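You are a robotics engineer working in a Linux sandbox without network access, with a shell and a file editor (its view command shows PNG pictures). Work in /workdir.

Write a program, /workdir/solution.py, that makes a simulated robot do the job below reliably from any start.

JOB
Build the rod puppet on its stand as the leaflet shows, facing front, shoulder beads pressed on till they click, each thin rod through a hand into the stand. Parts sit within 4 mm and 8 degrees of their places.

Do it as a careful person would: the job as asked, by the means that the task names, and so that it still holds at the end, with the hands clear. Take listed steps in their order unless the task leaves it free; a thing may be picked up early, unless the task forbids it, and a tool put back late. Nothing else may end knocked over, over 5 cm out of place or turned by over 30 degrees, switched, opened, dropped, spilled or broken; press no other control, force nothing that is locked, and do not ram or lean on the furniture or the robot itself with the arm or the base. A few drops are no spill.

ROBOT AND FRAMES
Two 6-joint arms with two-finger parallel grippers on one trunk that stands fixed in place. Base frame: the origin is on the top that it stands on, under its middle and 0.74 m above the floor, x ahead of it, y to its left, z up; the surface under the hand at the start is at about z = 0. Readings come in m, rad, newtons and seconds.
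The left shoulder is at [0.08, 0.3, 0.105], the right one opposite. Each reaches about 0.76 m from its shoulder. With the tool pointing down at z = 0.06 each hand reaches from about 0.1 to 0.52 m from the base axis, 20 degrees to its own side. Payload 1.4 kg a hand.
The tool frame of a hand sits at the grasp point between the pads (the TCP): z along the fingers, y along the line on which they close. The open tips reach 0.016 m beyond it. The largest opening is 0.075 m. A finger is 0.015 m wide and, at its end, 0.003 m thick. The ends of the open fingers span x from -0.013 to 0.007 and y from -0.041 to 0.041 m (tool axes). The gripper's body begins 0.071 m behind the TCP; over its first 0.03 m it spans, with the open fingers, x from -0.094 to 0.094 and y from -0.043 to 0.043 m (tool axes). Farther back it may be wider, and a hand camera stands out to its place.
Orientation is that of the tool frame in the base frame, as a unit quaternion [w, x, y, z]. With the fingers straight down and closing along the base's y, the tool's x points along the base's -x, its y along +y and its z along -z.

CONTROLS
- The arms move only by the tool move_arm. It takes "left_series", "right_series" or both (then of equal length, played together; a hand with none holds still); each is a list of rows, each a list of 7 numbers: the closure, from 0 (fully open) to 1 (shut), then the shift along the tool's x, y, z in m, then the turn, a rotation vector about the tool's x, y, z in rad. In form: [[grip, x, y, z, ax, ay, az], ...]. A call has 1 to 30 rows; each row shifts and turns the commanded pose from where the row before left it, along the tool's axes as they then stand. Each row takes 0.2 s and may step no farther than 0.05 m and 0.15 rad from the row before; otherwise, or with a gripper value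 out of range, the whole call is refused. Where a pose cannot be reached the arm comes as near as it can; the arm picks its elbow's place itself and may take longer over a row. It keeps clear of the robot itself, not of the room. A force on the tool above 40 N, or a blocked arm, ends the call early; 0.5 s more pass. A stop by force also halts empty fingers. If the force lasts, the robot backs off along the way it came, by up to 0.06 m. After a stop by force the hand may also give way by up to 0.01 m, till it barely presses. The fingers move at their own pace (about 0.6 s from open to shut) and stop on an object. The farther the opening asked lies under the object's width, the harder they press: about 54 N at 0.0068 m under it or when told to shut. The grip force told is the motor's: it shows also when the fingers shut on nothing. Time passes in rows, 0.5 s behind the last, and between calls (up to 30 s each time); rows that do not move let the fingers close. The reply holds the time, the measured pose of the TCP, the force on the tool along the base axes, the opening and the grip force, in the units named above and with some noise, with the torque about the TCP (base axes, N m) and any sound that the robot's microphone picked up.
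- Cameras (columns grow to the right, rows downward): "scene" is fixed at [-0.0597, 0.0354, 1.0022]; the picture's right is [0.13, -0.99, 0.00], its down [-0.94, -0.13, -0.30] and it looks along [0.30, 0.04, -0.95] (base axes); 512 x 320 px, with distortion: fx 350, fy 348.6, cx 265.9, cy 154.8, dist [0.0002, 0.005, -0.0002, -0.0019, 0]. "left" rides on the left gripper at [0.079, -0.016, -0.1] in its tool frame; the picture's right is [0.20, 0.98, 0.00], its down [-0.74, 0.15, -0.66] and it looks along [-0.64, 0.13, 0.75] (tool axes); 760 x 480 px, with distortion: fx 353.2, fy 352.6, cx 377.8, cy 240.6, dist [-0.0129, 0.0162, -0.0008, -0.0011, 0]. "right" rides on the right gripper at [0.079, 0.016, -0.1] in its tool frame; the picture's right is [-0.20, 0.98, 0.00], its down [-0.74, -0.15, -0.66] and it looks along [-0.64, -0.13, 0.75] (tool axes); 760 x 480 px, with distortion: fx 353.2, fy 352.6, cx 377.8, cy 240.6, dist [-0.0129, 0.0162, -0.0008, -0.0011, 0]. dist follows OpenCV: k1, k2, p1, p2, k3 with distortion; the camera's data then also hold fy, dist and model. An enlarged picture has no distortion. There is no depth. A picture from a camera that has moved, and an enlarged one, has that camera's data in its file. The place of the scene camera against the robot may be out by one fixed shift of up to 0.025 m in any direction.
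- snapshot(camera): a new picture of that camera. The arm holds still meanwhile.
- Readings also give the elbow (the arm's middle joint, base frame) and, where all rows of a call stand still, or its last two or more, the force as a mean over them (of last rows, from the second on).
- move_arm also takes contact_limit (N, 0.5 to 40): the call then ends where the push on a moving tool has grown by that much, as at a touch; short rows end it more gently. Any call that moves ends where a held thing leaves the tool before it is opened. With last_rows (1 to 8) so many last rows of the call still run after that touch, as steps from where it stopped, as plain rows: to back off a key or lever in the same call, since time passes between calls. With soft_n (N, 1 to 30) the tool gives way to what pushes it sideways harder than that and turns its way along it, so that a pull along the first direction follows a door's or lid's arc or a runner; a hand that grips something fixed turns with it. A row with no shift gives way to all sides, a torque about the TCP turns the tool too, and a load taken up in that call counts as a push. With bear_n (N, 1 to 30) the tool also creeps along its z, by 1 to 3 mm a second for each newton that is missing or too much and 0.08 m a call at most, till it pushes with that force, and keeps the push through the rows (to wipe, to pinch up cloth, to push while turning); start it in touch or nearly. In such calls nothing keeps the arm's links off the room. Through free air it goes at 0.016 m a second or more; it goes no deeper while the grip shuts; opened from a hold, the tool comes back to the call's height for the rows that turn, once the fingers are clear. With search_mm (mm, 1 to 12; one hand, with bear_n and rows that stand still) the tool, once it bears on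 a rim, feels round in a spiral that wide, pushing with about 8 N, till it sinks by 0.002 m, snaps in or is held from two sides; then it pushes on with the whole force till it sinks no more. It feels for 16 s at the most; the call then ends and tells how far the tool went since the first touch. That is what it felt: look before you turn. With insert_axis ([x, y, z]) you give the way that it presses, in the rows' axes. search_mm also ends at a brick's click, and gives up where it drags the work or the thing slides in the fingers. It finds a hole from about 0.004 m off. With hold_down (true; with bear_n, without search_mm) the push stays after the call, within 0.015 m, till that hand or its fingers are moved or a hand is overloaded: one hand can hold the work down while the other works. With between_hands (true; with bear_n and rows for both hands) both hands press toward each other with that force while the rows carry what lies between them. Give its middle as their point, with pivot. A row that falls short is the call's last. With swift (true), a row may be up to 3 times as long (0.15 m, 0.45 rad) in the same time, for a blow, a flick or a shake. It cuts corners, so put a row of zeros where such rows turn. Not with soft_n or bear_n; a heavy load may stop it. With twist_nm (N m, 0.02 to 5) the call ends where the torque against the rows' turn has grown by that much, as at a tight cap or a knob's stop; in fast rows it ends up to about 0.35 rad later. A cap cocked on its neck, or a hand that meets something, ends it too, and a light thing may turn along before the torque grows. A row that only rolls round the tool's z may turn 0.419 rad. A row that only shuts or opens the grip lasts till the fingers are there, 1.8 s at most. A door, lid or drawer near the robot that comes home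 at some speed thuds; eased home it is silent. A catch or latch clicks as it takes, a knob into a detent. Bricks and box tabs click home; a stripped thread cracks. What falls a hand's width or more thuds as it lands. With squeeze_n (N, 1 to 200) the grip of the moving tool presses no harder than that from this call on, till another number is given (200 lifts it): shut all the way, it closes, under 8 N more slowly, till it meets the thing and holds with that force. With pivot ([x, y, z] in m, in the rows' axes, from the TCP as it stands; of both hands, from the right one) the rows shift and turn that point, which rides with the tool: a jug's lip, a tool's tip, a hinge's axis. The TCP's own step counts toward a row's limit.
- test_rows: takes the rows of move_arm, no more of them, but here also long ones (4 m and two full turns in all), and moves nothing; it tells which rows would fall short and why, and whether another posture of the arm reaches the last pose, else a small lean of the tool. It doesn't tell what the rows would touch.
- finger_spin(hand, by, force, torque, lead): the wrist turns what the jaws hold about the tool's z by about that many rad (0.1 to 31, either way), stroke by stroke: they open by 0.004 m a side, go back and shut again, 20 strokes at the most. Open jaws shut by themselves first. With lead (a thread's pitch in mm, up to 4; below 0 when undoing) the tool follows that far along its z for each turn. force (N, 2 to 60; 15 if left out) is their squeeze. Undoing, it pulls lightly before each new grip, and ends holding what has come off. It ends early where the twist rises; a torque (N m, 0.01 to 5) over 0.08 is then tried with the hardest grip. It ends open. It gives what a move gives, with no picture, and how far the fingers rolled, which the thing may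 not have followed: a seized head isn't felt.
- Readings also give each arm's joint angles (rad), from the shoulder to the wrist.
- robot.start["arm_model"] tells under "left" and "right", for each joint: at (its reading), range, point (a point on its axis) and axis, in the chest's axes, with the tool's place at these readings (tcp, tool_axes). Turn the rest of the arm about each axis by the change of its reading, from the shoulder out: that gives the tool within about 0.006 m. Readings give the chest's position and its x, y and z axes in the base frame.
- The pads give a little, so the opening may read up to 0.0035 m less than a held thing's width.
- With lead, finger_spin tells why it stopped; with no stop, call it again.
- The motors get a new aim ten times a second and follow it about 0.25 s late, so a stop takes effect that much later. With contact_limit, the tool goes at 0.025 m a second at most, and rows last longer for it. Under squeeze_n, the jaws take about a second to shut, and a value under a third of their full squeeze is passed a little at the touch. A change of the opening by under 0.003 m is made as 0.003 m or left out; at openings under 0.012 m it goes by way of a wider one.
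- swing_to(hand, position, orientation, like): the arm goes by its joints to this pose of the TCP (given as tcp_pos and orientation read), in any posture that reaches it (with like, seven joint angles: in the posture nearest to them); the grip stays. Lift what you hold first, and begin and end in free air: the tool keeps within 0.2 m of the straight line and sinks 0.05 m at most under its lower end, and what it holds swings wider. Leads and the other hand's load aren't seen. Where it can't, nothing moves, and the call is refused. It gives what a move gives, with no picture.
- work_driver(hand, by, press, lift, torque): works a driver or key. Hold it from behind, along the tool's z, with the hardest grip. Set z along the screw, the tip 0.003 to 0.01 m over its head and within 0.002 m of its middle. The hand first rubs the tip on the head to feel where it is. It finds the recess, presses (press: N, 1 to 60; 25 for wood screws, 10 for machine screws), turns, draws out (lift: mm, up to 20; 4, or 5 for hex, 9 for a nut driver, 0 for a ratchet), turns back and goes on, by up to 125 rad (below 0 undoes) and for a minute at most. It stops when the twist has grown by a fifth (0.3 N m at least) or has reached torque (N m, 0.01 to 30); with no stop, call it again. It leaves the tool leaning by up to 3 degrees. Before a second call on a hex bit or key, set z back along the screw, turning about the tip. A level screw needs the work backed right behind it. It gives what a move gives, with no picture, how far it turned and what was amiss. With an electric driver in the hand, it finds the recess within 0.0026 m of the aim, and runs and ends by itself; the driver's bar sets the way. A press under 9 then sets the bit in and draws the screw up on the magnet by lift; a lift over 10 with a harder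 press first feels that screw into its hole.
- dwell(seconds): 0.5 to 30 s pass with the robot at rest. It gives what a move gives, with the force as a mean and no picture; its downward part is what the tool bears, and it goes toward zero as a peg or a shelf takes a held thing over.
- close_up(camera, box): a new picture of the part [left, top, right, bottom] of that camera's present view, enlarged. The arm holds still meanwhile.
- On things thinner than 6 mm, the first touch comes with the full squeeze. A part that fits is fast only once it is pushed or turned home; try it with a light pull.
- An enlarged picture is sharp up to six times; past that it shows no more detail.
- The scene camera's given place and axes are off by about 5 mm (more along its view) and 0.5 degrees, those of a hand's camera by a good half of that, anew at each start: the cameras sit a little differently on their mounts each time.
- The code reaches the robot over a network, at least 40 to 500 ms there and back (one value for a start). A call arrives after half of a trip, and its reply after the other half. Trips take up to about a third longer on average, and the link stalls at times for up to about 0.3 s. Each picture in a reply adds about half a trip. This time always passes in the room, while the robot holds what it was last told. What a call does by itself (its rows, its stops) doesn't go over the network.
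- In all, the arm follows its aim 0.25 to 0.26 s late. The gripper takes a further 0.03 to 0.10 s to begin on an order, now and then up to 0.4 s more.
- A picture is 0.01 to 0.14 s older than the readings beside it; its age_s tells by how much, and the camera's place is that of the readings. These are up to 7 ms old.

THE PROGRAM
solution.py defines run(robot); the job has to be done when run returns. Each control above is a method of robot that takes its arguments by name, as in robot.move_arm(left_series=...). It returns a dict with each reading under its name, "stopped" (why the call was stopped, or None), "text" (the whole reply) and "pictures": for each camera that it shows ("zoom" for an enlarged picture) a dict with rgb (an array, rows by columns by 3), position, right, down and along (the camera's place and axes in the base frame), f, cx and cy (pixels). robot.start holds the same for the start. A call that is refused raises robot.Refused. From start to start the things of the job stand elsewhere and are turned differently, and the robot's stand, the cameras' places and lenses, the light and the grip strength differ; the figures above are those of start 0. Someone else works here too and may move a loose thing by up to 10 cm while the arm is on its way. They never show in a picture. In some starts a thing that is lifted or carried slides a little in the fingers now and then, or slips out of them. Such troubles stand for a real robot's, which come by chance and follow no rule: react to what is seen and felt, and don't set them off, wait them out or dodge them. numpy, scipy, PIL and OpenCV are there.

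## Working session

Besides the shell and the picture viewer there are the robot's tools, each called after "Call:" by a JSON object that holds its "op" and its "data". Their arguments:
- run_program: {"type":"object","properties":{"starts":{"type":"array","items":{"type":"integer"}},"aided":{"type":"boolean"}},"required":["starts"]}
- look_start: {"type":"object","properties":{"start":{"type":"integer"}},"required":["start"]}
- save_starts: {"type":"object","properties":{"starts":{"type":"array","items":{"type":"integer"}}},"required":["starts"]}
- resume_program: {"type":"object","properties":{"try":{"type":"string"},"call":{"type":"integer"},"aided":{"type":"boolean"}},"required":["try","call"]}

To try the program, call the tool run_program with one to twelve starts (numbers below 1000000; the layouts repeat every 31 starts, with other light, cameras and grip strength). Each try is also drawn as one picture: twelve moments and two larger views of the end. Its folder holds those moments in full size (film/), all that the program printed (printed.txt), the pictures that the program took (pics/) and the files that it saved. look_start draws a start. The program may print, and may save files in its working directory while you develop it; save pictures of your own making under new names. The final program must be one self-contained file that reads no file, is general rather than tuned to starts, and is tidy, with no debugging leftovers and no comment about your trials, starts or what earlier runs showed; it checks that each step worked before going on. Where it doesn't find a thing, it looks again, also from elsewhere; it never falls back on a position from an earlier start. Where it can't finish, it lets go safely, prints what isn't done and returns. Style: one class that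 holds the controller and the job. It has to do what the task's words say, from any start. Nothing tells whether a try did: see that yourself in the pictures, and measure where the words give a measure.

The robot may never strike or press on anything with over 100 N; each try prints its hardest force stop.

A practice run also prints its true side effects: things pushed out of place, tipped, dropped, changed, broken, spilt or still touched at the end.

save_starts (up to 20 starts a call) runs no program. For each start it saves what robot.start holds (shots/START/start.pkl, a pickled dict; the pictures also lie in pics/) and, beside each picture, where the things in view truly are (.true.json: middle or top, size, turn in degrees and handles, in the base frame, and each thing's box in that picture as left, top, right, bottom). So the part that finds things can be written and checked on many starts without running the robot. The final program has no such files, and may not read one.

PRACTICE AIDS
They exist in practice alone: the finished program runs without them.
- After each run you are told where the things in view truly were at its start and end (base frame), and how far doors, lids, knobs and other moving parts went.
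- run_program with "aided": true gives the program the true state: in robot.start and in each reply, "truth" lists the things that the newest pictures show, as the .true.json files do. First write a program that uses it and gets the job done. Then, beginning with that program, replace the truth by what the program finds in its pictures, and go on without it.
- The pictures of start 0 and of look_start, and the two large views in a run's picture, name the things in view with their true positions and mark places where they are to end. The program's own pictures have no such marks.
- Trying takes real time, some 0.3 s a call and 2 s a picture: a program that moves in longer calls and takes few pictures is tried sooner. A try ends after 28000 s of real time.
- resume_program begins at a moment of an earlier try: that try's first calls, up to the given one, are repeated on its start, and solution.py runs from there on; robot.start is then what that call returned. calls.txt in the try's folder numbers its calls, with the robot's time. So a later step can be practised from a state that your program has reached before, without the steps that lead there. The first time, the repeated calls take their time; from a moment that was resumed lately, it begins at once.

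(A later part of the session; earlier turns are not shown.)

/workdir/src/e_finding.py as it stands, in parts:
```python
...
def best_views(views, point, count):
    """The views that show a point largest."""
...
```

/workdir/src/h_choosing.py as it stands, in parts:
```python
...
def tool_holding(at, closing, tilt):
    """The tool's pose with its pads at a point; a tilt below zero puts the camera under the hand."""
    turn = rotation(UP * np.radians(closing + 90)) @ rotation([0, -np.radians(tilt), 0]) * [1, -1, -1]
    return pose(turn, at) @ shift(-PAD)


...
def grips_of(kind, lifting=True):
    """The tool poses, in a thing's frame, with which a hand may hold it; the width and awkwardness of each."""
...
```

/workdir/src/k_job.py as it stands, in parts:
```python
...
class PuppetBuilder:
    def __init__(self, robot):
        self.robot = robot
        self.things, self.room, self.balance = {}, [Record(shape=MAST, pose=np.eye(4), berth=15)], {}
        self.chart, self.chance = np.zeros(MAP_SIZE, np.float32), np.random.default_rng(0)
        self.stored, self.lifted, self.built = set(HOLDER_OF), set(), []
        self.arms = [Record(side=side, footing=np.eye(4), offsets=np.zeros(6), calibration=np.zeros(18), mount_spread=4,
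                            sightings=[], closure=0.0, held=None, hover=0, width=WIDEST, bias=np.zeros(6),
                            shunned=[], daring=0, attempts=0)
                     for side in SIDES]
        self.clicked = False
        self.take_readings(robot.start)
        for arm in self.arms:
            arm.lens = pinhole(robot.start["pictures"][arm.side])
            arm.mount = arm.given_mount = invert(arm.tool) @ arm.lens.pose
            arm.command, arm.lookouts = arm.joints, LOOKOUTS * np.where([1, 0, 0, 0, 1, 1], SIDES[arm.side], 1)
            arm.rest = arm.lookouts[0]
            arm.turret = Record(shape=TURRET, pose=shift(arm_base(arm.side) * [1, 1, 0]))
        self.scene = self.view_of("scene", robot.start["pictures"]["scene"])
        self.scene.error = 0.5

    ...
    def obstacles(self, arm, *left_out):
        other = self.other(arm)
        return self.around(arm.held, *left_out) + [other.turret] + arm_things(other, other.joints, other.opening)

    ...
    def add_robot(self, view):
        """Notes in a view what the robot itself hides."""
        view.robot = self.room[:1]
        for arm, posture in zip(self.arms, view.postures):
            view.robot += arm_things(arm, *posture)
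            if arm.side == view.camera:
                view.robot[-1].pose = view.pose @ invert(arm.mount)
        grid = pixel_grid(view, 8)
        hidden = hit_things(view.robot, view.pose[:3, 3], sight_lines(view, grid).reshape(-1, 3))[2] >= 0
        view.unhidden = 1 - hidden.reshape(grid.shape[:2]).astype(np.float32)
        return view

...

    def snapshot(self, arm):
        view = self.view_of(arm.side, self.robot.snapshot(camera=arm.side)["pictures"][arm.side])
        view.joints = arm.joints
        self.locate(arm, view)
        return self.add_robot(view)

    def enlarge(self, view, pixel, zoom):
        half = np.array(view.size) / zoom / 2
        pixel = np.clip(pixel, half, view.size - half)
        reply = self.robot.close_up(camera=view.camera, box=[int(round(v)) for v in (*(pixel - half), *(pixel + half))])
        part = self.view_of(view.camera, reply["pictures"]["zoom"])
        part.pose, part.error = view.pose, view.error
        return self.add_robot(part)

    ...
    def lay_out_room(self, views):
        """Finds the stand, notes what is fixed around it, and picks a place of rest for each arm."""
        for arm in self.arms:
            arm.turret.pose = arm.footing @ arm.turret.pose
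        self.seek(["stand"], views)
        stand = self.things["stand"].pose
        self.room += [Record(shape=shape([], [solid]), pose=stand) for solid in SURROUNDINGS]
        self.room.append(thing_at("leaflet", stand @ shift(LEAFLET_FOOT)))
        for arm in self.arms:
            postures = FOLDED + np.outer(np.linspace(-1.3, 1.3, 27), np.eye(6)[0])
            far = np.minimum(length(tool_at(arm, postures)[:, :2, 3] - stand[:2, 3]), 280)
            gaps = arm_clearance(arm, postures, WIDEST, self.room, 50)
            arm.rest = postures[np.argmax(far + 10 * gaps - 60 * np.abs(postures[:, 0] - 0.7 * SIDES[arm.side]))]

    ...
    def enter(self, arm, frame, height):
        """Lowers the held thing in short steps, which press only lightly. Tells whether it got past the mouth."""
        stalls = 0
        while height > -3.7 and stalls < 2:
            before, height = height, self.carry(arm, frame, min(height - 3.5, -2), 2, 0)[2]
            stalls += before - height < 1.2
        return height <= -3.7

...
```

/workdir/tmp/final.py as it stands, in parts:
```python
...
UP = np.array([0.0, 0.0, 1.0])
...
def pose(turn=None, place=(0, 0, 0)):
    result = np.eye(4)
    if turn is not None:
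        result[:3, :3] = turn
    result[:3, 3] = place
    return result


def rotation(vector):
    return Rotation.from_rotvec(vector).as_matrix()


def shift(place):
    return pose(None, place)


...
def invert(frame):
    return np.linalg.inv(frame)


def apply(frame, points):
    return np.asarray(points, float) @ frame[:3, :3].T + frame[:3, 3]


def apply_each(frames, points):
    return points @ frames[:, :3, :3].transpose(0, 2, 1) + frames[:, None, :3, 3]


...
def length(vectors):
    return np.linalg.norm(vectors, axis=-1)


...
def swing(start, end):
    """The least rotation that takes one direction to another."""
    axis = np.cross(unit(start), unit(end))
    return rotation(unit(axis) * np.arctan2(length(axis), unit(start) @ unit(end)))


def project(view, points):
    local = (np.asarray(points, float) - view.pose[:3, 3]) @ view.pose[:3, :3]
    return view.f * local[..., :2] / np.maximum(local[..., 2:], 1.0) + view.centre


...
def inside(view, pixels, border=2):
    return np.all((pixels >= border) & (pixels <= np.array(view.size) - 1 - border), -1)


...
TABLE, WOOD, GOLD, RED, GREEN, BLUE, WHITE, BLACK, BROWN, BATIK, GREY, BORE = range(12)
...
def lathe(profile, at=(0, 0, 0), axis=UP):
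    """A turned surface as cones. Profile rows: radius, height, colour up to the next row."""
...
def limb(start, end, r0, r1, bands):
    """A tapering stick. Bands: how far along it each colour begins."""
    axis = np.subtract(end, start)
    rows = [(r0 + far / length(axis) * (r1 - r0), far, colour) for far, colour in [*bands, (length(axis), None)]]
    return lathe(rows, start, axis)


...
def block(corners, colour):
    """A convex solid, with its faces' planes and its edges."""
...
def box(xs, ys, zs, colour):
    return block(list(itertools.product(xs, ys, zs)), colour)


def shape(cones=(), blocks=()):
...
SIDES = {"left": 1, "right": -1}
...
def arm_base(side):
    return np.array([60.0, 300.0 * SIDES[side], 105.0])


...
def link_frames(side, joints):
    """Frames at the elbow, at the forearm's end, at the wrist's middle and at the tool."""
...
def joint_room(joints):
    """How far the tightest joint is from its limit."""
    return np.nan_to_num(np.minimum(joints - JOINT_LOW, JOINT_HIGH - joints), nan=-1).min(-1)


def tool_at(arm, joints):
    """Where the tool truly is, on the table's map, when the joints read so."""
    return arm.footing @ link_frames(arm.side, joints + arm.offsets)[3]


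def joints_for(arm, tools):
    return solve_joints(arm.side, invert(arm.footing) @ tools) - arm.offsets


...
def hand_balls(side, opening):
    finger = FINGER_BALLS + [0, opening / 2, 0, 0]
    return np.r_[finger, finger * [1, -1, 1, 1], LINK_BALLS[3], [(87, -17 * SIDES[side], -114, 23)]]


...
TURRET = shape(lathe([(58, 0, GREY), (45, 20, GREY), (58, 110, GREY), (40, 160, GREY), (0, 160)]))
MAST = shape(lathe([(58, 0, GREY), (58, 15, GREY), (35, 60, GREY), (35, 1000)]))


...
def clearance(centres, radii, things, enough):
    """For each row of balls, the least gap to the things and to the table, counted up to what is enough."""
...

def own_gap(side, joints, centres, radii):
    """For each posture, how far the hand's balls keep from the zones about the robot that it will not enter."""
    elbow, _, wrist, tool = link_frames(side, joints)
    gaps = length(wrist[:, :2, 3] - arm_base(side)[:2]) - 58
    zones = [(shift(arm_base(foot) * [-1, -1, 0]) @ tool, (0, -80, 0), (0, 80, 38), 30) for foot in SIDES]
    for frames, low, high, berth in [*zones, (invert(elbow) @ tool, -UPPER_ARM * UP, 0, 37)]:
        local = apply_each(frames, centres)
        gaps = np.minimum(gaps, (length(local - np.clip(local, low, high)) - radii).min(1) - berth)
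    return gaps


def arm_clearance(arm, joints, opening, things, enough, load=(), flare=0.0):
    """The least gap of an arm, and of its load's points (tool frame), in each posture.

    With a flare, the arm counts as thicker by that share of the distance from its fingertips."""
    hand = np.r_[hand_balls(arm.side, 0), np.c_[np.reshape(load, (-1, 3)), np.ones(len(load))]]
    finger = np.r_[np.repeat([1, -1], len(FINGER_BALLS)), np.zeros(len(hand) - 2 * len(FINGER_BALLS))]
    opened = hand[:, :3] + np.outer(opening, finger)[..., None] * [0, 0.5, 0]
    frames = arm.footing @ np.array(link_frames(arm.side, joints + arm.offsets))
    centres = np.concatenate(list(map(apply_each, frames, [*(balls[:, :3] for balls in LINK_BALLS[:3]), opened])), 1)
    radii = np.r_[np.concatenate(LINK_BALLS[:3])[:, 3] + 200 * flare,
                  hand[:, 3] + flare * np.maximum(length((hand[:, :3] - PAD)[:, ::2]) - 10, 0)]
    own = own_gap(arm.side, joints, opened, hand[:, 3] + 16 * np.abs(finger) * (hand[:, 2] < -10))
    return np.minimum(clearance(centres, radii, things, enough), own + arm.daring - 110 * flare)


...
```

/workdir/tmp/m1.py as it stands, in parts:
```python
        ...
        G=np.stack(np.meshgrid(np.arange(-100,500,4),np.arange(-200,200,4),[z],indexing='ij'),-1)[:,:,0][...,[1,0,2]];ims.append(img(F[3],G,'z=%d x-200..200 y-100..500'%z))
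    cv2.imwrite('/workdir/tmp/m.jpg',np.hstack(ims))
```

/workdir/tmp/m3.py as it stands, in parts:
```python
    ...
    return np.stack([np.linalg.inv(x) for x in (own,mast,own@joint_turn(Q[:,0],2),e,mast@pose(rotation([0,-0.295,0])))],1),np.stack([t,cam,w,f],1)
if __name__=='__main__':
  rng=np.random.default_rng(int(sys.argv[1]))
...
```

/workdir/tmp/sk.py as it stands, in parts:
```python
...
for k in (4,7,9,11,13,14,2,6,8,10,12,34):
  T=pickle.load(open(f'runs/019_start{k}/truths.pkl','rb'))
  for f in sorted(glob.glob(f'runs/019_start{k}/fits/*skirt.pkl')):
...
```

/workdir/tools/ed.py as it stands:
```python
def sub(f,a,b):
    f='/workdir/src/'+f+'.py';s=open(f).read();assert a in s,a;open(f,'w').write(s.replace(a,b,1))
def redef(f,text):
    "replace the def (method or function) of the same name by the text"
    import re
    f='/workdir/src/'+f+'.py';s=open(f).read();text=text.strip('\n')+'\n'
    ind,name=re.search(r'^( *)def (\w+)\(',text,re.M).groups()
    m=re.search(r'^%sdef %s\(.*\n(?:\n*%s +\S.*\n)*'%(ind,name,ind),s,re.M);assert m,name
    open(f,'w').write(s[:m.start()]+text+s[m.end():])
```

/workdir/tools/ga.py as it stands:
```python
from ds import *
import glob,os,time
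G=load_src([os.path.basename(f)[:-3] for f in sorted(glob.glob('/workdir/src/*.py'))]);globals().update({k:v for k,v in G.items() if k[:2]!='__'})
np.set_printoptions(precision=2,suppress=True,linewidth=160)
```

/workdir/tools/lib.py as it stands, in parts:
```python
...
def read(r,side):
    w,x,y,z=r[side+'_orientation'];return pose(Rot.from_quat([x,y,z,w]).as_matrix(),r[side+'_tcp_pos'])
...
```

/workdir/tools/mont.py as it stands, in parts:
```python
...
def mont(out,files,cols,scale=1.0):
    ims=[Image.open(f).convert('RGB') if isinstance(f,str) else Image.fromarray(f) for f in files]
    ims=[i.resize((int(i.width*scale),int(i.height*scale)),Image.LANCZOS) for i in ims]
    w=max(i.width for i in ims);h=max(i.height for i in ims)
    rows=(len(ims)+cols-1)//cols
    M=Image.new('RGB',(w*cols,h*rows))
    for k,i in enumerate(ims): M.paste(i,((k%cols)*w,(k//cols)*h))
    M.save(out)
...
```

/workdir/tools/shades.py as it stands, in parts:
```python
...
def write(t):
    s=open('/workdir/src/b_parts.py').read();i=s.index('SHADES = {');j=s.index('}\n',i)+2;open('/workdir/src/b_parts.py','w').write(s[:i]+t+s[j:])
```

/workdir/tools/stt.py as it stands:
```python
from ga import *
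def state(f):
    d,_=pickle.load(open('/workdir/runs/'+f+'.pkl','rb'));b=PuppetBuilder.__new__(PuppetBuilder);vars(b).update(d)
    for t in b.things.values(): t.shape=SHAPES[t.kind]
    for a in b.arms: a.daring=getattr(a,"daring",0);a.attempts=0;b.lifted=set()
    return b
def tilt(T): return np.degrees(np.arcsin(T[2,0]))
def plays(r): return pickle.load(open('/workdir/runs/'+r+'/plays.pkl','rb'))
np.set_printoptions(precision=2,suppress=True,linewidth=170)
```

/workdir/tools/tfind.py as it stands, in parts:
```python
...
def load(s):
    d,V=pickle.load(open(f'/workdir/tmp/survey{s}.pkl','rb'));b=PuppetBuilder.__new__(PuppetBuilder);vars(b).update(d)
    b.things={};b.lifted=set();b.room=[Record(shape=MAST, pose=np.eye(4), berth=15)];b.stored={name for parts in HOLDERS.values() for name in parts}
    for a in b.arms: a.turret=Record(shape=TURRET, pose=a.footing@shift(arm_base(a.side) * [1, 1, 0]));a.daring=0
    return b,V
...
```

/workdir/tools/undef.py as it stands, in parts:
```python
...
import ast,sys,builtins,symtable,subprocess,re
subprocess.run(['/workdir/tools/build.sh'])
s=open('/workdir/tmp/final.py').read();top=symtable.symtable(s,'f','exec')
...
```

```bash
cd /workdir; export OPENBLAS_NUM_THREADS=1; cat > tmp/e2.py <<'E'
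import sys;sys.path.insert(0,'/workdir/tools')
from ed import *
sub('g_planning','''MAST = shape(lathe([(58, 0, GREY), (58, 15, GREY), (35, 60, GREY), (35, 1000)]))
''','''PLATES = shape([], [block([(60 + x * 35, 300 * side + y * half, z) for x in (-1, 1) for y in (-1, 1)
                           for half, z in ((101, 0), (101, 20), (35, 58))], GREY) for side in (-1, 1)])
MAST = shape(lathe([(52, 0, GREY), (52, 18, GREY), (30, 55, GREY), (25, 100, GREY), (0, 100)])
             + limb((0, 0, 85), (-160, 0, 540), 20, 26, [(0, GREY)]), [box((-220, -60), (-70, 70), (560, 700), GREY)])
# Rounded boxes (frame, two corners, berth) about the robot's body, which an arm refuses to take its hand into.
BODY_ZONES = [*((shift(arm_base(side)), (-35, -105, -200), (35, 105, -50), 8) for side in SIDES),
              (np.eye(4), (-30, -8, -100), (11, 8, 33), 47), (np.eye(4), 0, 81 * UP, 38),
              (pose(rotation([0, -0.34, 0]), (34, 0, 0)), 0, 600 * UP, 25)]
UPPER_ARM_ZONES = [(-272 * UP, -220 * UP, 50), ((0, -33, -240), (0, 33, 0), 31)]
''')
redef('g_planning','''def own_gap(side, joints, centres, radii):
    """For each posture, how far the hand's balls keep from the zones about the robot that it will not enter."""
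    elbow, _, wrist, tool = link_frames(side, joints)
    gaps = length(wrist[:, :2, 3] - arm_base(side)[:2]) - 58
    for frame, low, high, berth in BODY_ZONES + [(elbow, *zone) for zone in UPPER_ARM_ZONES]:
        frames = invert(frame) @ tool
        middles = frames[:, :3] @ [-10, 0, -90, 1]
        near = length(middles - np.clip(middles, low, high)) < berth + 200
        local = apply_each(frames[near], np.broadcast_to(centres, (len(near), *centres.shape[1:]))[near])
        gaps[near] = np.minimum(gaps[near], (length(local - np.clip(local, low, high)) - radii).min(1) - berth)
    return gaps
''')
sub('g_planning','''    own = own_gap(arm.side, joints, opened, hand[:, 3] + 16 * np.abs(finger) * (hand[:, 2] < -10))
    return np.minimum(clearance(centres, radii, things, enough), own + arm.daring - 110 * flare)''','''    own = own_gap(arm.side, joints, opened, hand[:, 3]) + arm.daring - 110 * flare
    return np.minimum(clearance(centres, radii, things, enough), 1.5 * own)''')
sub('g_planning','[(87, -17 * SIDES[side], -114, 23)]','[(85, -17 * SIDES[side], -112, 20)]')
sub('k_job','''        self.things, self.room, self.balance = {}, [Record(shape=MAST, pose=np.eye(4), berth=15)], {}
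''','''        self.body = [Record(shape=form, pose=np.eye(4)) for form in (MAST, PLATES)]
        self.things, self.room, self.balance = {}, list(self.body), {}
''')
sub('k_job','view.robot = self.room[:1]','view.robot = list(self.body)')
sub('k_job','''            arm.turret.pose = arm.footing @ arm.turret.pose
''','''            arm.turret.pose = arm.footing @ arm.turret.pose
        left, right = (arm.turret.pose[:3, 3] for arm in self.arms)
        for part in self.body:
            part.pose = pose(swing((0, 1, 0), left - right), (left + right) / 2) @ shift((-60, 0, 0))
''')
s=open('/workdir/tools/stt.py').read()
s=s.replace("    return b\n","""    fixup(b);return b
def fixup(b):
    l,r=(a.turret.pose[:3,3] for a in b.arms);P=pose(swing((0,1,0),l-r),(l+r)/2)@shift((-60,0,0))
    n=len(getattr(b,'body',[0]));b.body=[Record(shape=f,pose=P) for f in(MAST,PLATES)];b.room=b.body+b.room[n:]
""",1)
open('/workdir/tools/stt.py','w').write(s)
E
python tmp/e2.py; python tools/undef.py; cd tools; (python tplan3.py 024_start16 023_start22 023_start17 023_start18 023_start19 023_start20 > ../tmp/o0 & python tplan3.py 024_start23 023_start21 023_start24 023_start25 023_start26 024_start5 > ../tmp/o1; wait); cat ../tmp/o0 ../tmp/o1
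```

```text
unused Exception
self attrs unknown set() lines 2368 longest 150
024_start16 22s  tors l-6/6:11 l-42/29:5 
023_start22 21s  tors l-54/64:9 | firs FAIL 
023_start17 20s  tors l-42/29:10 l-54/29:2 turn-tor-44 | firs FAIL 
023_start18 19s  tors r-60/64:10 | head l-24/10:10 r-42/10:5 
023_start19 13s  blue r24/15:9 
023_start20 31s  blue l-48/15:13 turn-blu32 l-36/15:8 | firs r18/14:12 l-30/14:5 | head l-30/10:9 l-48/10:4 
024_start23 22s  skir l-60/39:11 | red  r-48/15:10 | blue r-36/15:9 | head r12/10:11 r-48/10:4 
023_start21 17s  blue r-36/15:11 
023_start24 21s  tors l-36/64:13 r-48/29:6 | head l-30/10:10 l-48/10:4 
023_start25 16s  blue r0/15:10 turn-blu-147 r-42/15:4 
023_start26 18s  head l-24/10:9 l-48/10:4 
024_start5 22s  tors l-36/6:9 | red  l-60/15:9 
```

```bash
cd /workdir; export OPENBLAS_NUM_THREADS=1; grep -h "plan first bead\|SETBACK" runs/023_start17/log.txt | head -5; cat > tmp/t5.py <<'E'
import sys;sys.path.insert(0,'/workdir/tools')
from stt import *
for k in (17,22):
    b=state('023_start%d/state_a_first_bead'%k)
    for a in b.arms: a.joints=a.rest
    t=b.things['first bead'];arm=b.arms[1];print(k,t.pose[:3,3],apply(invert(arm.footing),t.pose[:3,3]),arm.offsets,[(n,x.pose[:2,3].round()) for n,x in b.things.items() if length((x.pose-t.pose)[:2,3])<200])
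    rows=[]
    for til in range(-72,61,6):
        T=np.array([t.pose@tool_holding((0,0,13),c,til) for c in range(0,360,5)])
        J=np.array([joints_for(arm,shift(h*UP)@T) for h in (0,40)]);room=joint_room(J).min(0)
        for i in np.flatnonzero(room>0):
            H=hand_balls('right',26);own=own_gap('right',J[:,i],H[None,:,:3],H[:,3]).min();w=length(link_frames('right',J[0,i])[2][:2,3]-arm_base('right')[:2])
            arm.daring=100;cl=arm_clearance(arm,J[:,i],26,b.obstacles(arm,t),10,(),0.04).min()
            rows.append((til,i*5,room[i],own,w,cl))
    rows=np.array(rows);print(len(rows),sorted(set(np.round([tilt(x) for x in grips_of('bead').tool]))));r=rows[rows[:,5]>-3];print(r[np.argsort(-np.minimum(r[:,3],r[:,2]*100))][:10])
E
python tmp/t5.py
```

```text
 423  694 SETBACK plan Setback no arm can take the first bead
 424  694 plan first bead right tilt 24 w14 cost 12.4 at(125 -277 -0) spot(128 -4) 
 453  741 plan first bead left tilt -29 w14 cost 5.2 at(127 -5 0)  
17 [ 125.09 -276.88   -0.06] [ 140.07 -277.11    1.99] [-0.01  0.02 -0.02  0.    0.02  0.07] [('arm holder', array([ 249., -186.])), ('first bead', array([ 125., -277.])), ('second bead', array([ 260., -352.]))]
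918 [np.float64(-72.0), np.float64(-66.0), np.float64(-60.0), np.float64(-54.0), np.float64(-48.0), np.float64(-42.0), np.float64(-36.0), np.float64(-30.0), np.float64(-24.0), np.float64(-18.0), np.float64(-12.0), np.float64(-6.0), np.float64(0.0), np.float64(6.0), np.float64(12.0), np.float64(18.0), np.float64(24.0), np.float64(30.0), np.float64(36.0)]
[[ 36.    35.     0.19  -2.89 181.47   1.87]
 [ 36.    40.     0.18  -3.57 186.57   1.87]
 [ 30.    40.     0.2   -4.14 175.11   3.34]
 [ 36.    45.     0.18  -4.15 191.34   1.87]
 [ 36.    50.     0.17  -4.61 195.78   1.87]
 [ 36.    30.     0.19  -4.65 176.06   1.87]
 [ 36.    55.     0.17  -4.92 199.87   1.87]
 [ 36.    65.     0.16  -4.98 206.98   1.87]
 [ 36.    60.     0.16  -5.05 203.61   1.87]
 [ 30.    35.     0.2   -5.38 170.18   3.34]]
22 [ 146.78 -386.81   -0.09] [ 114.08 -368.72    3.21] [-0.    0.01 -0.    0.03  0.01 -0.02] [('second thin rod', array([ 335., -442.])), ('arm holder', array([ 294., -292.])), ('first bead', array([ 147., -387.])), ('second bead', array([ 217., -460.]))]
921 [np.float64(-72.0), np.float64(-66.0), np.float64(-60.0), np.float64(-54.0), np.float64(-48.0), np.float64(-42.0), np.float64(-36.0), np.float64(-30.0), np.float64(-24.0), np.float64(-18.0), np.float64(-12.0), np.float64(-6.0), np.float64(0.0), np.float64(6.0), np.float64(12.0), np.float64(18.0), np.float64(24.0), np.float64(30.0), np.float64(36.0)]
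[[ 36.    20.     0.17  -5.49 225.51   0.19]
 [ 36.    40.     0.16  -5.53 228.47  -1.66]
 [ 30.    20.     0.2   -6.61 212.97   1.91]
 [ 30.    25.     0.2   -7.36 214.28   1.17]
 [ 36.    45.     0.16  -7.42 228.19   1.84]
 [ 36.    15.     0.17  -8.11 223.75   1.85]
 [ 24.    15.     0.23  -9.67 197.44   1.15]
 [ 30.    15.     0.2   -9.73 211.27   1.48]
 [ 30.    30.     0.2  -10.08 215.2   -1.04]
 [ 24.    20.     0.23 -10.88 199.07   1.9 ]]
```

```bash
cd /workdir; for k in 0 1 2 3 5; do echo == $k; awk '/INJECT/{f=1} f' runs/024_start$k/log.txt | grep -E "INJECT|find|SETBACK|FORGET|STOPPED|TEXT|explore" | grep -v snap | cut -c1-4,10-130 | uniq -f1 | head -24; done; cat runs/024_start4/pics/182_zoom.json | head -c 500; ls runs/024_start4/pics | grep png | tail -32 | tr '\n' ' '
```

```text
== 0
 146 INJECT skirt tip
 148 INJECT drop
 150 FORGET skirt
 171 find skirt True ('0.22', '(726 447 20)')
 171 SETBACK plan Setback no arm can take the skirt
 173 FORGET skirt
 190 find skirt False ('0.20', '(720 452 25)')
 211 SETBACK check_seat Missing the skirt does not sit in its place
 211 FORGET skirt
 211 find skirt False ('0.20', '(720 452 25)')
 215 explore 1 [('left', True), ('left', 0)]
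 215 find skirt False ('0.16', '(-116 -353 30)')
 220 explore 1 [('right', True), ('right', 0)]
 220 find skirt False ('0.10', '(223 603 25)')
 224 explore 0 [('right', True)]
 224 find skirt True ('0.33', '(537 -262 22)')
 228 SETBACK plan Setback no arm can take the skirt
== 1
  79 INJECT main rod back
 286 INJECT torso tip
 288 INJECT drop
 290 FORGET torso
 308 find torso True ('0.57', '(179 -20 12)')
 595 INJECT collar over
 598 INJECT drop
 600 FORGET collar
 618 find collar True ('0.27', '(383 -238 0)')
 618 SETBACK plan Setback no arm can take the collar
== 2
  66 INJECT main rod mid
  68 INJECT drop
  70 FORGET main rod
  85 find main rod True ('0.36', '(508 -180 -15)')
  85 SETBACK plan Setback no arm can take the main rod
== 3
 309 INJECT red arm lift
 309 INJECT drop
 311 FORGET red arm
 330 find red arm True ('0.24', '(396 238 7)')
 330 SETBACK plan Setback no arm can take the red arm
== 5
  75 INJECT main rod lift
  75 INJECT drop
  77 FORGET main rod
  95 find main rod True ('0.67', '(494 -143 6)')
 152 SETBACK pick Missing the skirt is not where it was
 152 FORGET skirt
 169 find skirt False ('0.20', '(113 300 -0)')
 169 explore 1 []
 169 find skirt False ('0.20', '(113 300 -0)')
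 169 explore 1 []
 169 find skirt False ('0.20', '(113 300 -0)')
 173 explore 0 [('left', True)]
 173 find skirt False ('0.21', '(115 307 0)')
 176 explore 0 [('right', True)]
 176 find skirt False ('0.21', '(115 307 0)')
 179 explore 0 [('right', True)]
 179 find skirt True ('0.57', '(273 140 0)')
 653 TEXT left hand out of reach, approached as far as the arm can: row 6 (row 6: the arm would meet the robot's body; short 
 729 INJECT first thin rod back
 843 INJECT second thin rod mid
 845 INJECT drop
 847 FORGET thin rod
 865 find second thin rod True ('0.55', '(112 108 -0)')
 865 SETBACK plan Setback no arm can take the second thin rod
{"position": [0.1114, 0.3373, 1.0475], "right": [-0.9083, -0.4184, 0.0], "down": [-0.3968, 0.8615, -0.3169], "along": [0.1326, -0.2878, -0.9485], "f": 1343.6, "cx": 810.2, "cy": 172.1, "age_s": 0.055}150_zoom.png 154_zoom.png 159_scene.png 163_left.png 164_zoom.png 168_left.png 169_zoom.png 180_scene.png 181_scene.png 182_zoom.png 183_zoom.png 184_zoom.png 185_zoom.png 186_zoom.png 187_zoom.png 188_zoom.png 189_zoom.png 190_zoom.png 191_zoom.png 192_zoom.png 193_zoom.png 194_left.png 195_right.png 196_scene.png 197_scene.png 198_scene.png 199_scene.png 200_scene.png 201_scene.png 202_scene.png 203_scene.png 204_scene.png 
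```

```bash
cd /workdir; export OPENBLAS_NUM_THREADS=1; cat runs/02[234]_start*/log.txt | awk '$1<70 && $3=="find"' | sed "s/.*find //; s/ True ('/:/; s/ False ('/:/; s/'.*//" | python -c "
import sys,collections,numpy as np
d=collections.defaultdict(list)
for l in sys.stdin:
    if ':' in l: a,b=l.split(':');d[a].append(float(b))
for k,v in d.items(): print(k,len(v),sorted(v)[:8],np.median(v))"
cat > tools/replay.py <<'E'
"the state and views at the first take_stock after a loss, rebuilt offline"
from stt import *
import glob,json,re
def picture(f):
    d=json.load(open(f[:-4]+'.json'));d['rgb']=cv2.imread(f)[...,::-1].copy();return d
def after_loss(run,name,nth=0):
    R='/workdir/runs/'+run;b=state(run+'/state_a_'+name.replace(' ','_'));L=open(R+'/log.txt').read().split('\n')
    c=[int(l.split()[0]) for l in L if 'find '+name in l and int(l.split()[0])>70][nth]
    calls=[l.split() for l in open(R+'/calls.txt')];n=sum(1 for x in calls if x and x[0].isdigit() and int(x[0])>c and x[-1] in('snapshot','close_up'))
    F=sorted(glob.glob(R+'/pics/*.png'),key=lambda f:int(f.split('/')[-1].split('_')[0]));F=F[:len(F)-n]
    k=max(i for i,f in enumerate(F) if f.endswith('scene.png'));Q=F[k:]
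    p=[p for p in plays(run) if p['call']<=c][-1]
    for a in b.arms: a.joints=p['q'] if a.side==p['side'] else p['other'];a.tool=tool_at(a,a.joints)
    def serve(camera,box=None):
        f=Q.pop(0);return {'pictures':{f[:-4].split('_')[-1]:picture(f)}}
    b.robot=Record(snapshot=serve,close_up=serve);Q.pop(0)
    views=[b.enlarge(b.scene,np.array([100,100]),3) for _ in range(len(Q)-2)]+[b.snapshot(a) for a in b.arms]
    p=[p for p in plays(run) if p['call']<=c and p['held']]
    arm=b.arms[p[-1]['side']=='right'];old=b.things[name]
    if p[-1]['held']==old.kind and c-p[-1]['call']<30: old.pose=tool_at(arm,p[-1]['q']);b.lifted.add(name);b.stored.discard(name)
    T=[t for cc,_,TT in pickle.load(open(R+'/truths.pkl','rb')) if c-20<cc<=c for t in TT if name.split()[-1] in t['name'] and 'holder' not in t['name']]
    T={tuple(apply(b.body[0].pose,1000*np.array(t['centre'])).round(-1).tolist()) for t in T}
    return b,views,old,T
CASES=[('024_start0','skirt'),('024_start1','torso'),('024_start1','collar'),('024_start2','main rod'),('024_start3','red arm'),('024_start4','skirt'),('024_start5','main rod'),('024_start5','skirt'),('024_start5','second thin rod')]
if __name__=='__main__':
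    ims=[]
    for r,n in CASES:
        b,V,old,T=after_loss(r,n);t=min(T,key=lambda t:length(t[:2]-old.pose[:2,3]));print(r,n,old.pose[:3,3].round(),t,len(V))
        w=best_views(V,np.array(t),5);print('  ',[v.camera for v in w]);w=w or [v for v in V if inside(v,project(v,t))]
        p=project(w[0],t);ims.append(cv2.warpAffine(w[0].rgb,np.array([[1.2,0,150-1.2*p[0]],[0,1.2,150-1.2*p[1]]]),(300,300)))
    mont('/workdir/tmp/m.jpg',ims,5)
E
cd tools; python replay.py
```

```text
stand 38 [0.16, 0.16, 0.16, 0.16, 0.33, 0.34, 0.34, 0.41] 0.555
rod holder 31 [0.6, 0.62, 0.63, 0.63, 0.64, 0.64, 0.64, 0.65] 0.67
arm holder 31 [0.63, 0.64, 0.65, 0.65, 0.65, 0.67, 0.67, 0.68] 0.71
skirt 32 [0.13, 0.41, 0.45, 0.45, 0.49, 0.49, 0.51, 0.51] 0.555
torso 31 [0.41, 0.42, 0.42, 0.45, 0.45, 0.47, 0.47, 0.48] 0.55
head 31 [0.45, 0.5, 0.51, 0.52, 0.52, 0.54, 0.55, 0.55] 0.57
crown 31 [0.27, 0.37, 0.37, 0.38, 0.4, 0.4, 0.42, 0.42] 0.45
sash 31 [0.22, 0.23, 0.24, 0.24, 0.25, 0.26, 0.26, 0.27] 0.31
collar 32 [0.1, 0.24, 0.29, 0.35, 0.42, 0.51, 0.53, 0.55] 0.61
first bead 38 [0.07, 0.08, 0.09, 0.09, 0.1, 0.11, 0.2, 0.24] 0.37
second bead 48 [0.07, 0.07, 0.08, 0.09, 0.09, 0.1, 0.11, 0.12] 0.28
024_start0 skirt [ 69. 130.  87.] (60.0, 160.0, 20.0) 15
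   ['scene']
024_start1 torso [216. -15.  73.] (210.0, -10.0, 10.0) 13
   ['scene']
024_start1 collar [ 332. -192.  234.] (340.0, -180.0, 170.0) 13
   ['scene']
024_start2 main rod [ 221. -135.  187.] (230.0, -120.0, 120.0) 10
   []
024_start3 red arm [281. -28. 135.] (260.0, -20.0, 50.0) 13
   ['scene']
024_start4 skirt [242. 205. 138.] (190.0, 160.0, 20.0) 14
   ['scene']
024_start5 main rod [ 487. -146.  233.] (480.0, -150.0, 100.0) 13
   ['scene']
024_start5 skirt [211.  89.   0.] (270.0, 130.0, 40.0) 13
   ['scene']
024_start5 second thin rod [158.  49. 152.] (160.0, 70.0, 0.0) 13
   ['scene']
```

View /workdir/tmp/m.jpg

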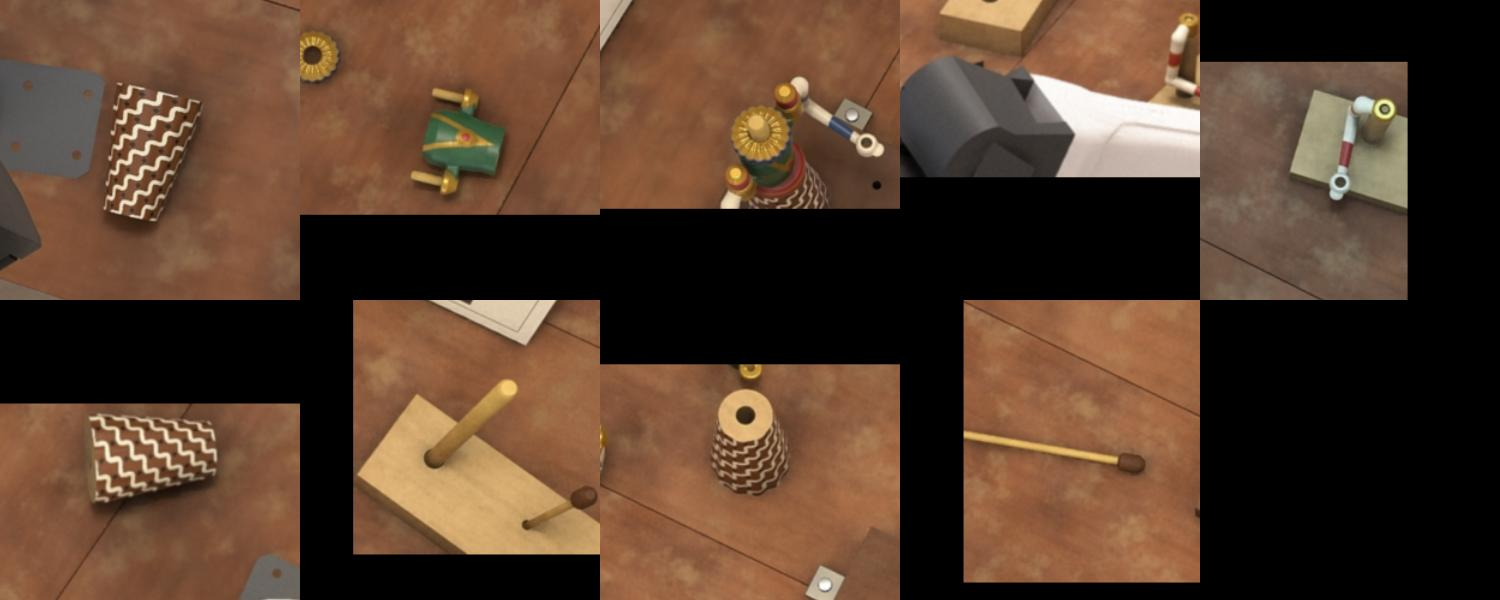

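```bash
cd /workdir; ls; ls src tools tmp | head -100; wc -l src/*.py; cat tmp/exp.py | head -120
```

```text
pics
runs
shots
solution.py
src
start0
tmp
tools
src:
a_geometry.py
b_parts.py
c_fitting.py
d_table.py
e_finding.py
f_arm.py
g_planning.py
h_choosing.py
k_job.py

tmp:
D.pkl
P0.pkl
P1.pkl
a.png
a.py
a.txt
all.pkl
b.png
b.txt
b_guess.py
c.png
c.py
e.py
e1.py
e2.py
e3.py
e4.py
err0.pkl
err13.pkl
err8.pkl
exp.py
exp_selfcol.py
final.py
fr.pkl
fr.py
g0.pkl
g13.pkl
h0.pkl
h10.pkl
h13.pkl
h3.pkl
h8.pkl
k.py
l.py
loc0.pkl
loc13.pkl
loc8.pkl
m.jpg
m.png
m0.py
m1.py
m2.py
m3.py
m4.py
m5.py
m6.py
m7.py
o.txt
o0
o1
o2
own.py
own2.py
p1.txt
p2.txt
pl.py
pr.py
pr2.py
press.pkl
q.py
resume.txt
rolls.pkl
sc.py
sc2.py
sc3.py
self.pkl
self2.pkl
self3.pkl
selfa.py
shade0.pkl
sim.pkl
sk.py
src_016
src_017
src_019
src_020
src_022
src_023
survey0.pkl
survey1.pkl
survey10.pkl
survey13.pkl
survey2.pkl
survey3.pkl
survey4.pkl
survey5.pkl
survey6.pkl
survey7.pkl
   282 src/a_geometry.py
   130 src/b_parts.py
   208 src/c_fitting.py
   112 src/d_table.py
   114 src/e_finding.py
   134 src/f_arm.py
   155 src/g_planning.py
   133 src/h_choosing.py
  1084 src/k_job.py
  2352 total
import os
K=int(os.getcwd().split('start')[1].split('_')[0])
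def finish():
    pickle.dump(S.plays,open('plays.pkl','wb'));pickle.dump(S.truths,open('truths.pkl','wb'))
def mapping(kind):
    rng=np.random.default_rng(K);out=[];t0=time.time()
    for arm in b.arms:
        b.sweep(arm,[arm.joints-[0,0.6,0,0,0,0]]);b.regain(arm,arm.joints)
        q=FOLDED+[0.3*SIDES[arm.side],0.3,0,-0.2,0,0];b.sweep(arm,[q]);b.regain(arm,q);arm.q=q
    while time.time()-t0<1700 and len(out)<4000:
        arm=b.arms[rng.integers(2)];side=arm.side;n=400
        if kind=='base':
            r=rng.uniform(60,330,n);a=rng.uniform(-2.6,2.6,n);P=np.c_[arm_base(side)[:2]+r[:,None]*np.c_[np.cos(a),np.sin(a)],5+200*rng.random(n)**2]
        else:
            P=np.c_[rng.uniform(-220,200,n),rng.uniform(-200,200,n),5+250*rng.random(n)**2]
        T=np.array([tool_holding(p,rng.uniform(0,360),np.clip(rng.normal(-15,30),-80,45)) for p in P])
        if rng.random()<0.25: T=T@np.array([pose(rotation([rng.normal()*.4,0,0])) for _ in P])
        J=solve_joints(side,T);J=J[joint_room(J)>0.02];op=rng.choice([22,30,55,75.])
        gap=lambda J:arm_clearance(arm,J,op,[Record(shape=MAST,pose=np.eye(4),berth=15)],60)
        def gap(J,arm=arm,op=op):
            arm.footing=shift(500*UP);g=arm_clearance(arm,J,op,[Record(shape=MAST,pose=arm.footing,berth=15)],60);arm.footing=np.eye(4);return g
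        if not len(J): continue
        g=gap(J);bad=J[(g<-15)&(g>-60)]
        if not len(bad): continue
        q1=bad[0];N=q1+rng.normal(size=(300,6))*rng.uniform(10,70,(300,1))/JOINT_LEVER;N=N[joint_room(N)>0.03]
        if not len(N): continue
        N=N[(gap(N)>22)&(link_frames(side,N)[3][:,2,3]>5)]
        if not len(N): continue
        q0=N[length((N-q1)*JOINT_LEVER).argmin()]
        path=np.r_[np.linspace(arm.q,q0,9),np.linspace(q0,q1,23)[1:]]
        if gap(path[:9]).min()<15: continue
        tools=link_frames(side,path)[3]
        rows=[[1-op/75,*(to_step(invert(x)@y)/[1000,1000,1000,1,1,1]).tolist()] for x,y in zip(tools,tools[1:])]
        try: r=b.robot.r.test_rows(**{side+'_series':rows})
        except b.robot.Refused as e: log('ref',e);continue
        out.append((side,op,path,{k:v for k,v in r.items() if k not in('pictures','truth')}))
        if len(out)<4: log(out[-1][3])
        if len(out)%100==0: pickle.dump(out,open('map.pkl','wb'));log(len(out),time.time()-t0)
    pickle.dump(out,open('map.pkl','wb'));print(len(out))
FAULTS={0:{'skirt':'tip','sash':'lift','first bead':'tip'},1:{'main rod':'back','torso':'tip','collar':'over'},2:{'main rod':'mid','sash':'over','red arm':'back'},
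        3:{'red arm':'lift','blue arm':'mid','crown':'lift'},4:{'first bead':'over','head':'tip','crown':'tip'},5:{'main rod':'lift','first thin rod':'back','second thin rod':'mid'}}
def inject(F):
    def drop(arm):
        c=arm.closure;log('INJECT drop');b.open_to(arm,min(arm.width+14,75));b.open_to(arm,0)
    _m=PuppetBuilder.mount
    def mount(s,arm,name):
        how=F.pop(name,None)
        if how: log('INJECT',name,how)
        if how=='lift': drop(arm)
        if how=='back': return s.put_back(arm)
        if how in('tip','mid'):
            th=arm.held;done=False
            for spot in s.free_spots(th):
                for yaw in np.radians(np.arange(0,360,30)):
                    fr=shift(35*UP)@spot@upright(0,0,yaw)@pose(rotation(unit(s.chance.normal(size=3)*[1,1,0])*(0.9 if how=='tip' else 0.3)))
                    q=joints_for(arm,fr@invert(arm.grip))
                    if joint_room(q)>0.1 and arm_clearance(arm,q[None],75,s.obstacles(arm),20)>15:
                        s.travel(arm,q);done=True;break
                if done: break
            drop(arm)
        if how=='over':
            _e=s.engage
            def eng(*a):
                del s.engage;drop(arm);s.check_grip(arm)
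            s.engage=eng
        return _m(s,arm,name)
    PuppetBuilder.mount=mount
try:
    if K in(53,84): mapping('base')
    elif K==115: mapping('mast')
    else:
        b.look_around()
        if K in FAULTS: inject(FAULTS[K])
        b.build();b.clear_hands();b.robot.snapshot(camera='scene');print('done');log('END',report(b,True))
except Exception as e:
    log('ERROR',[(f.name,f.lineno) for f in traceback.extract_tb(e.__traceback__)],repr(e));print(b.built[-1:],repr(e))
finish()
```

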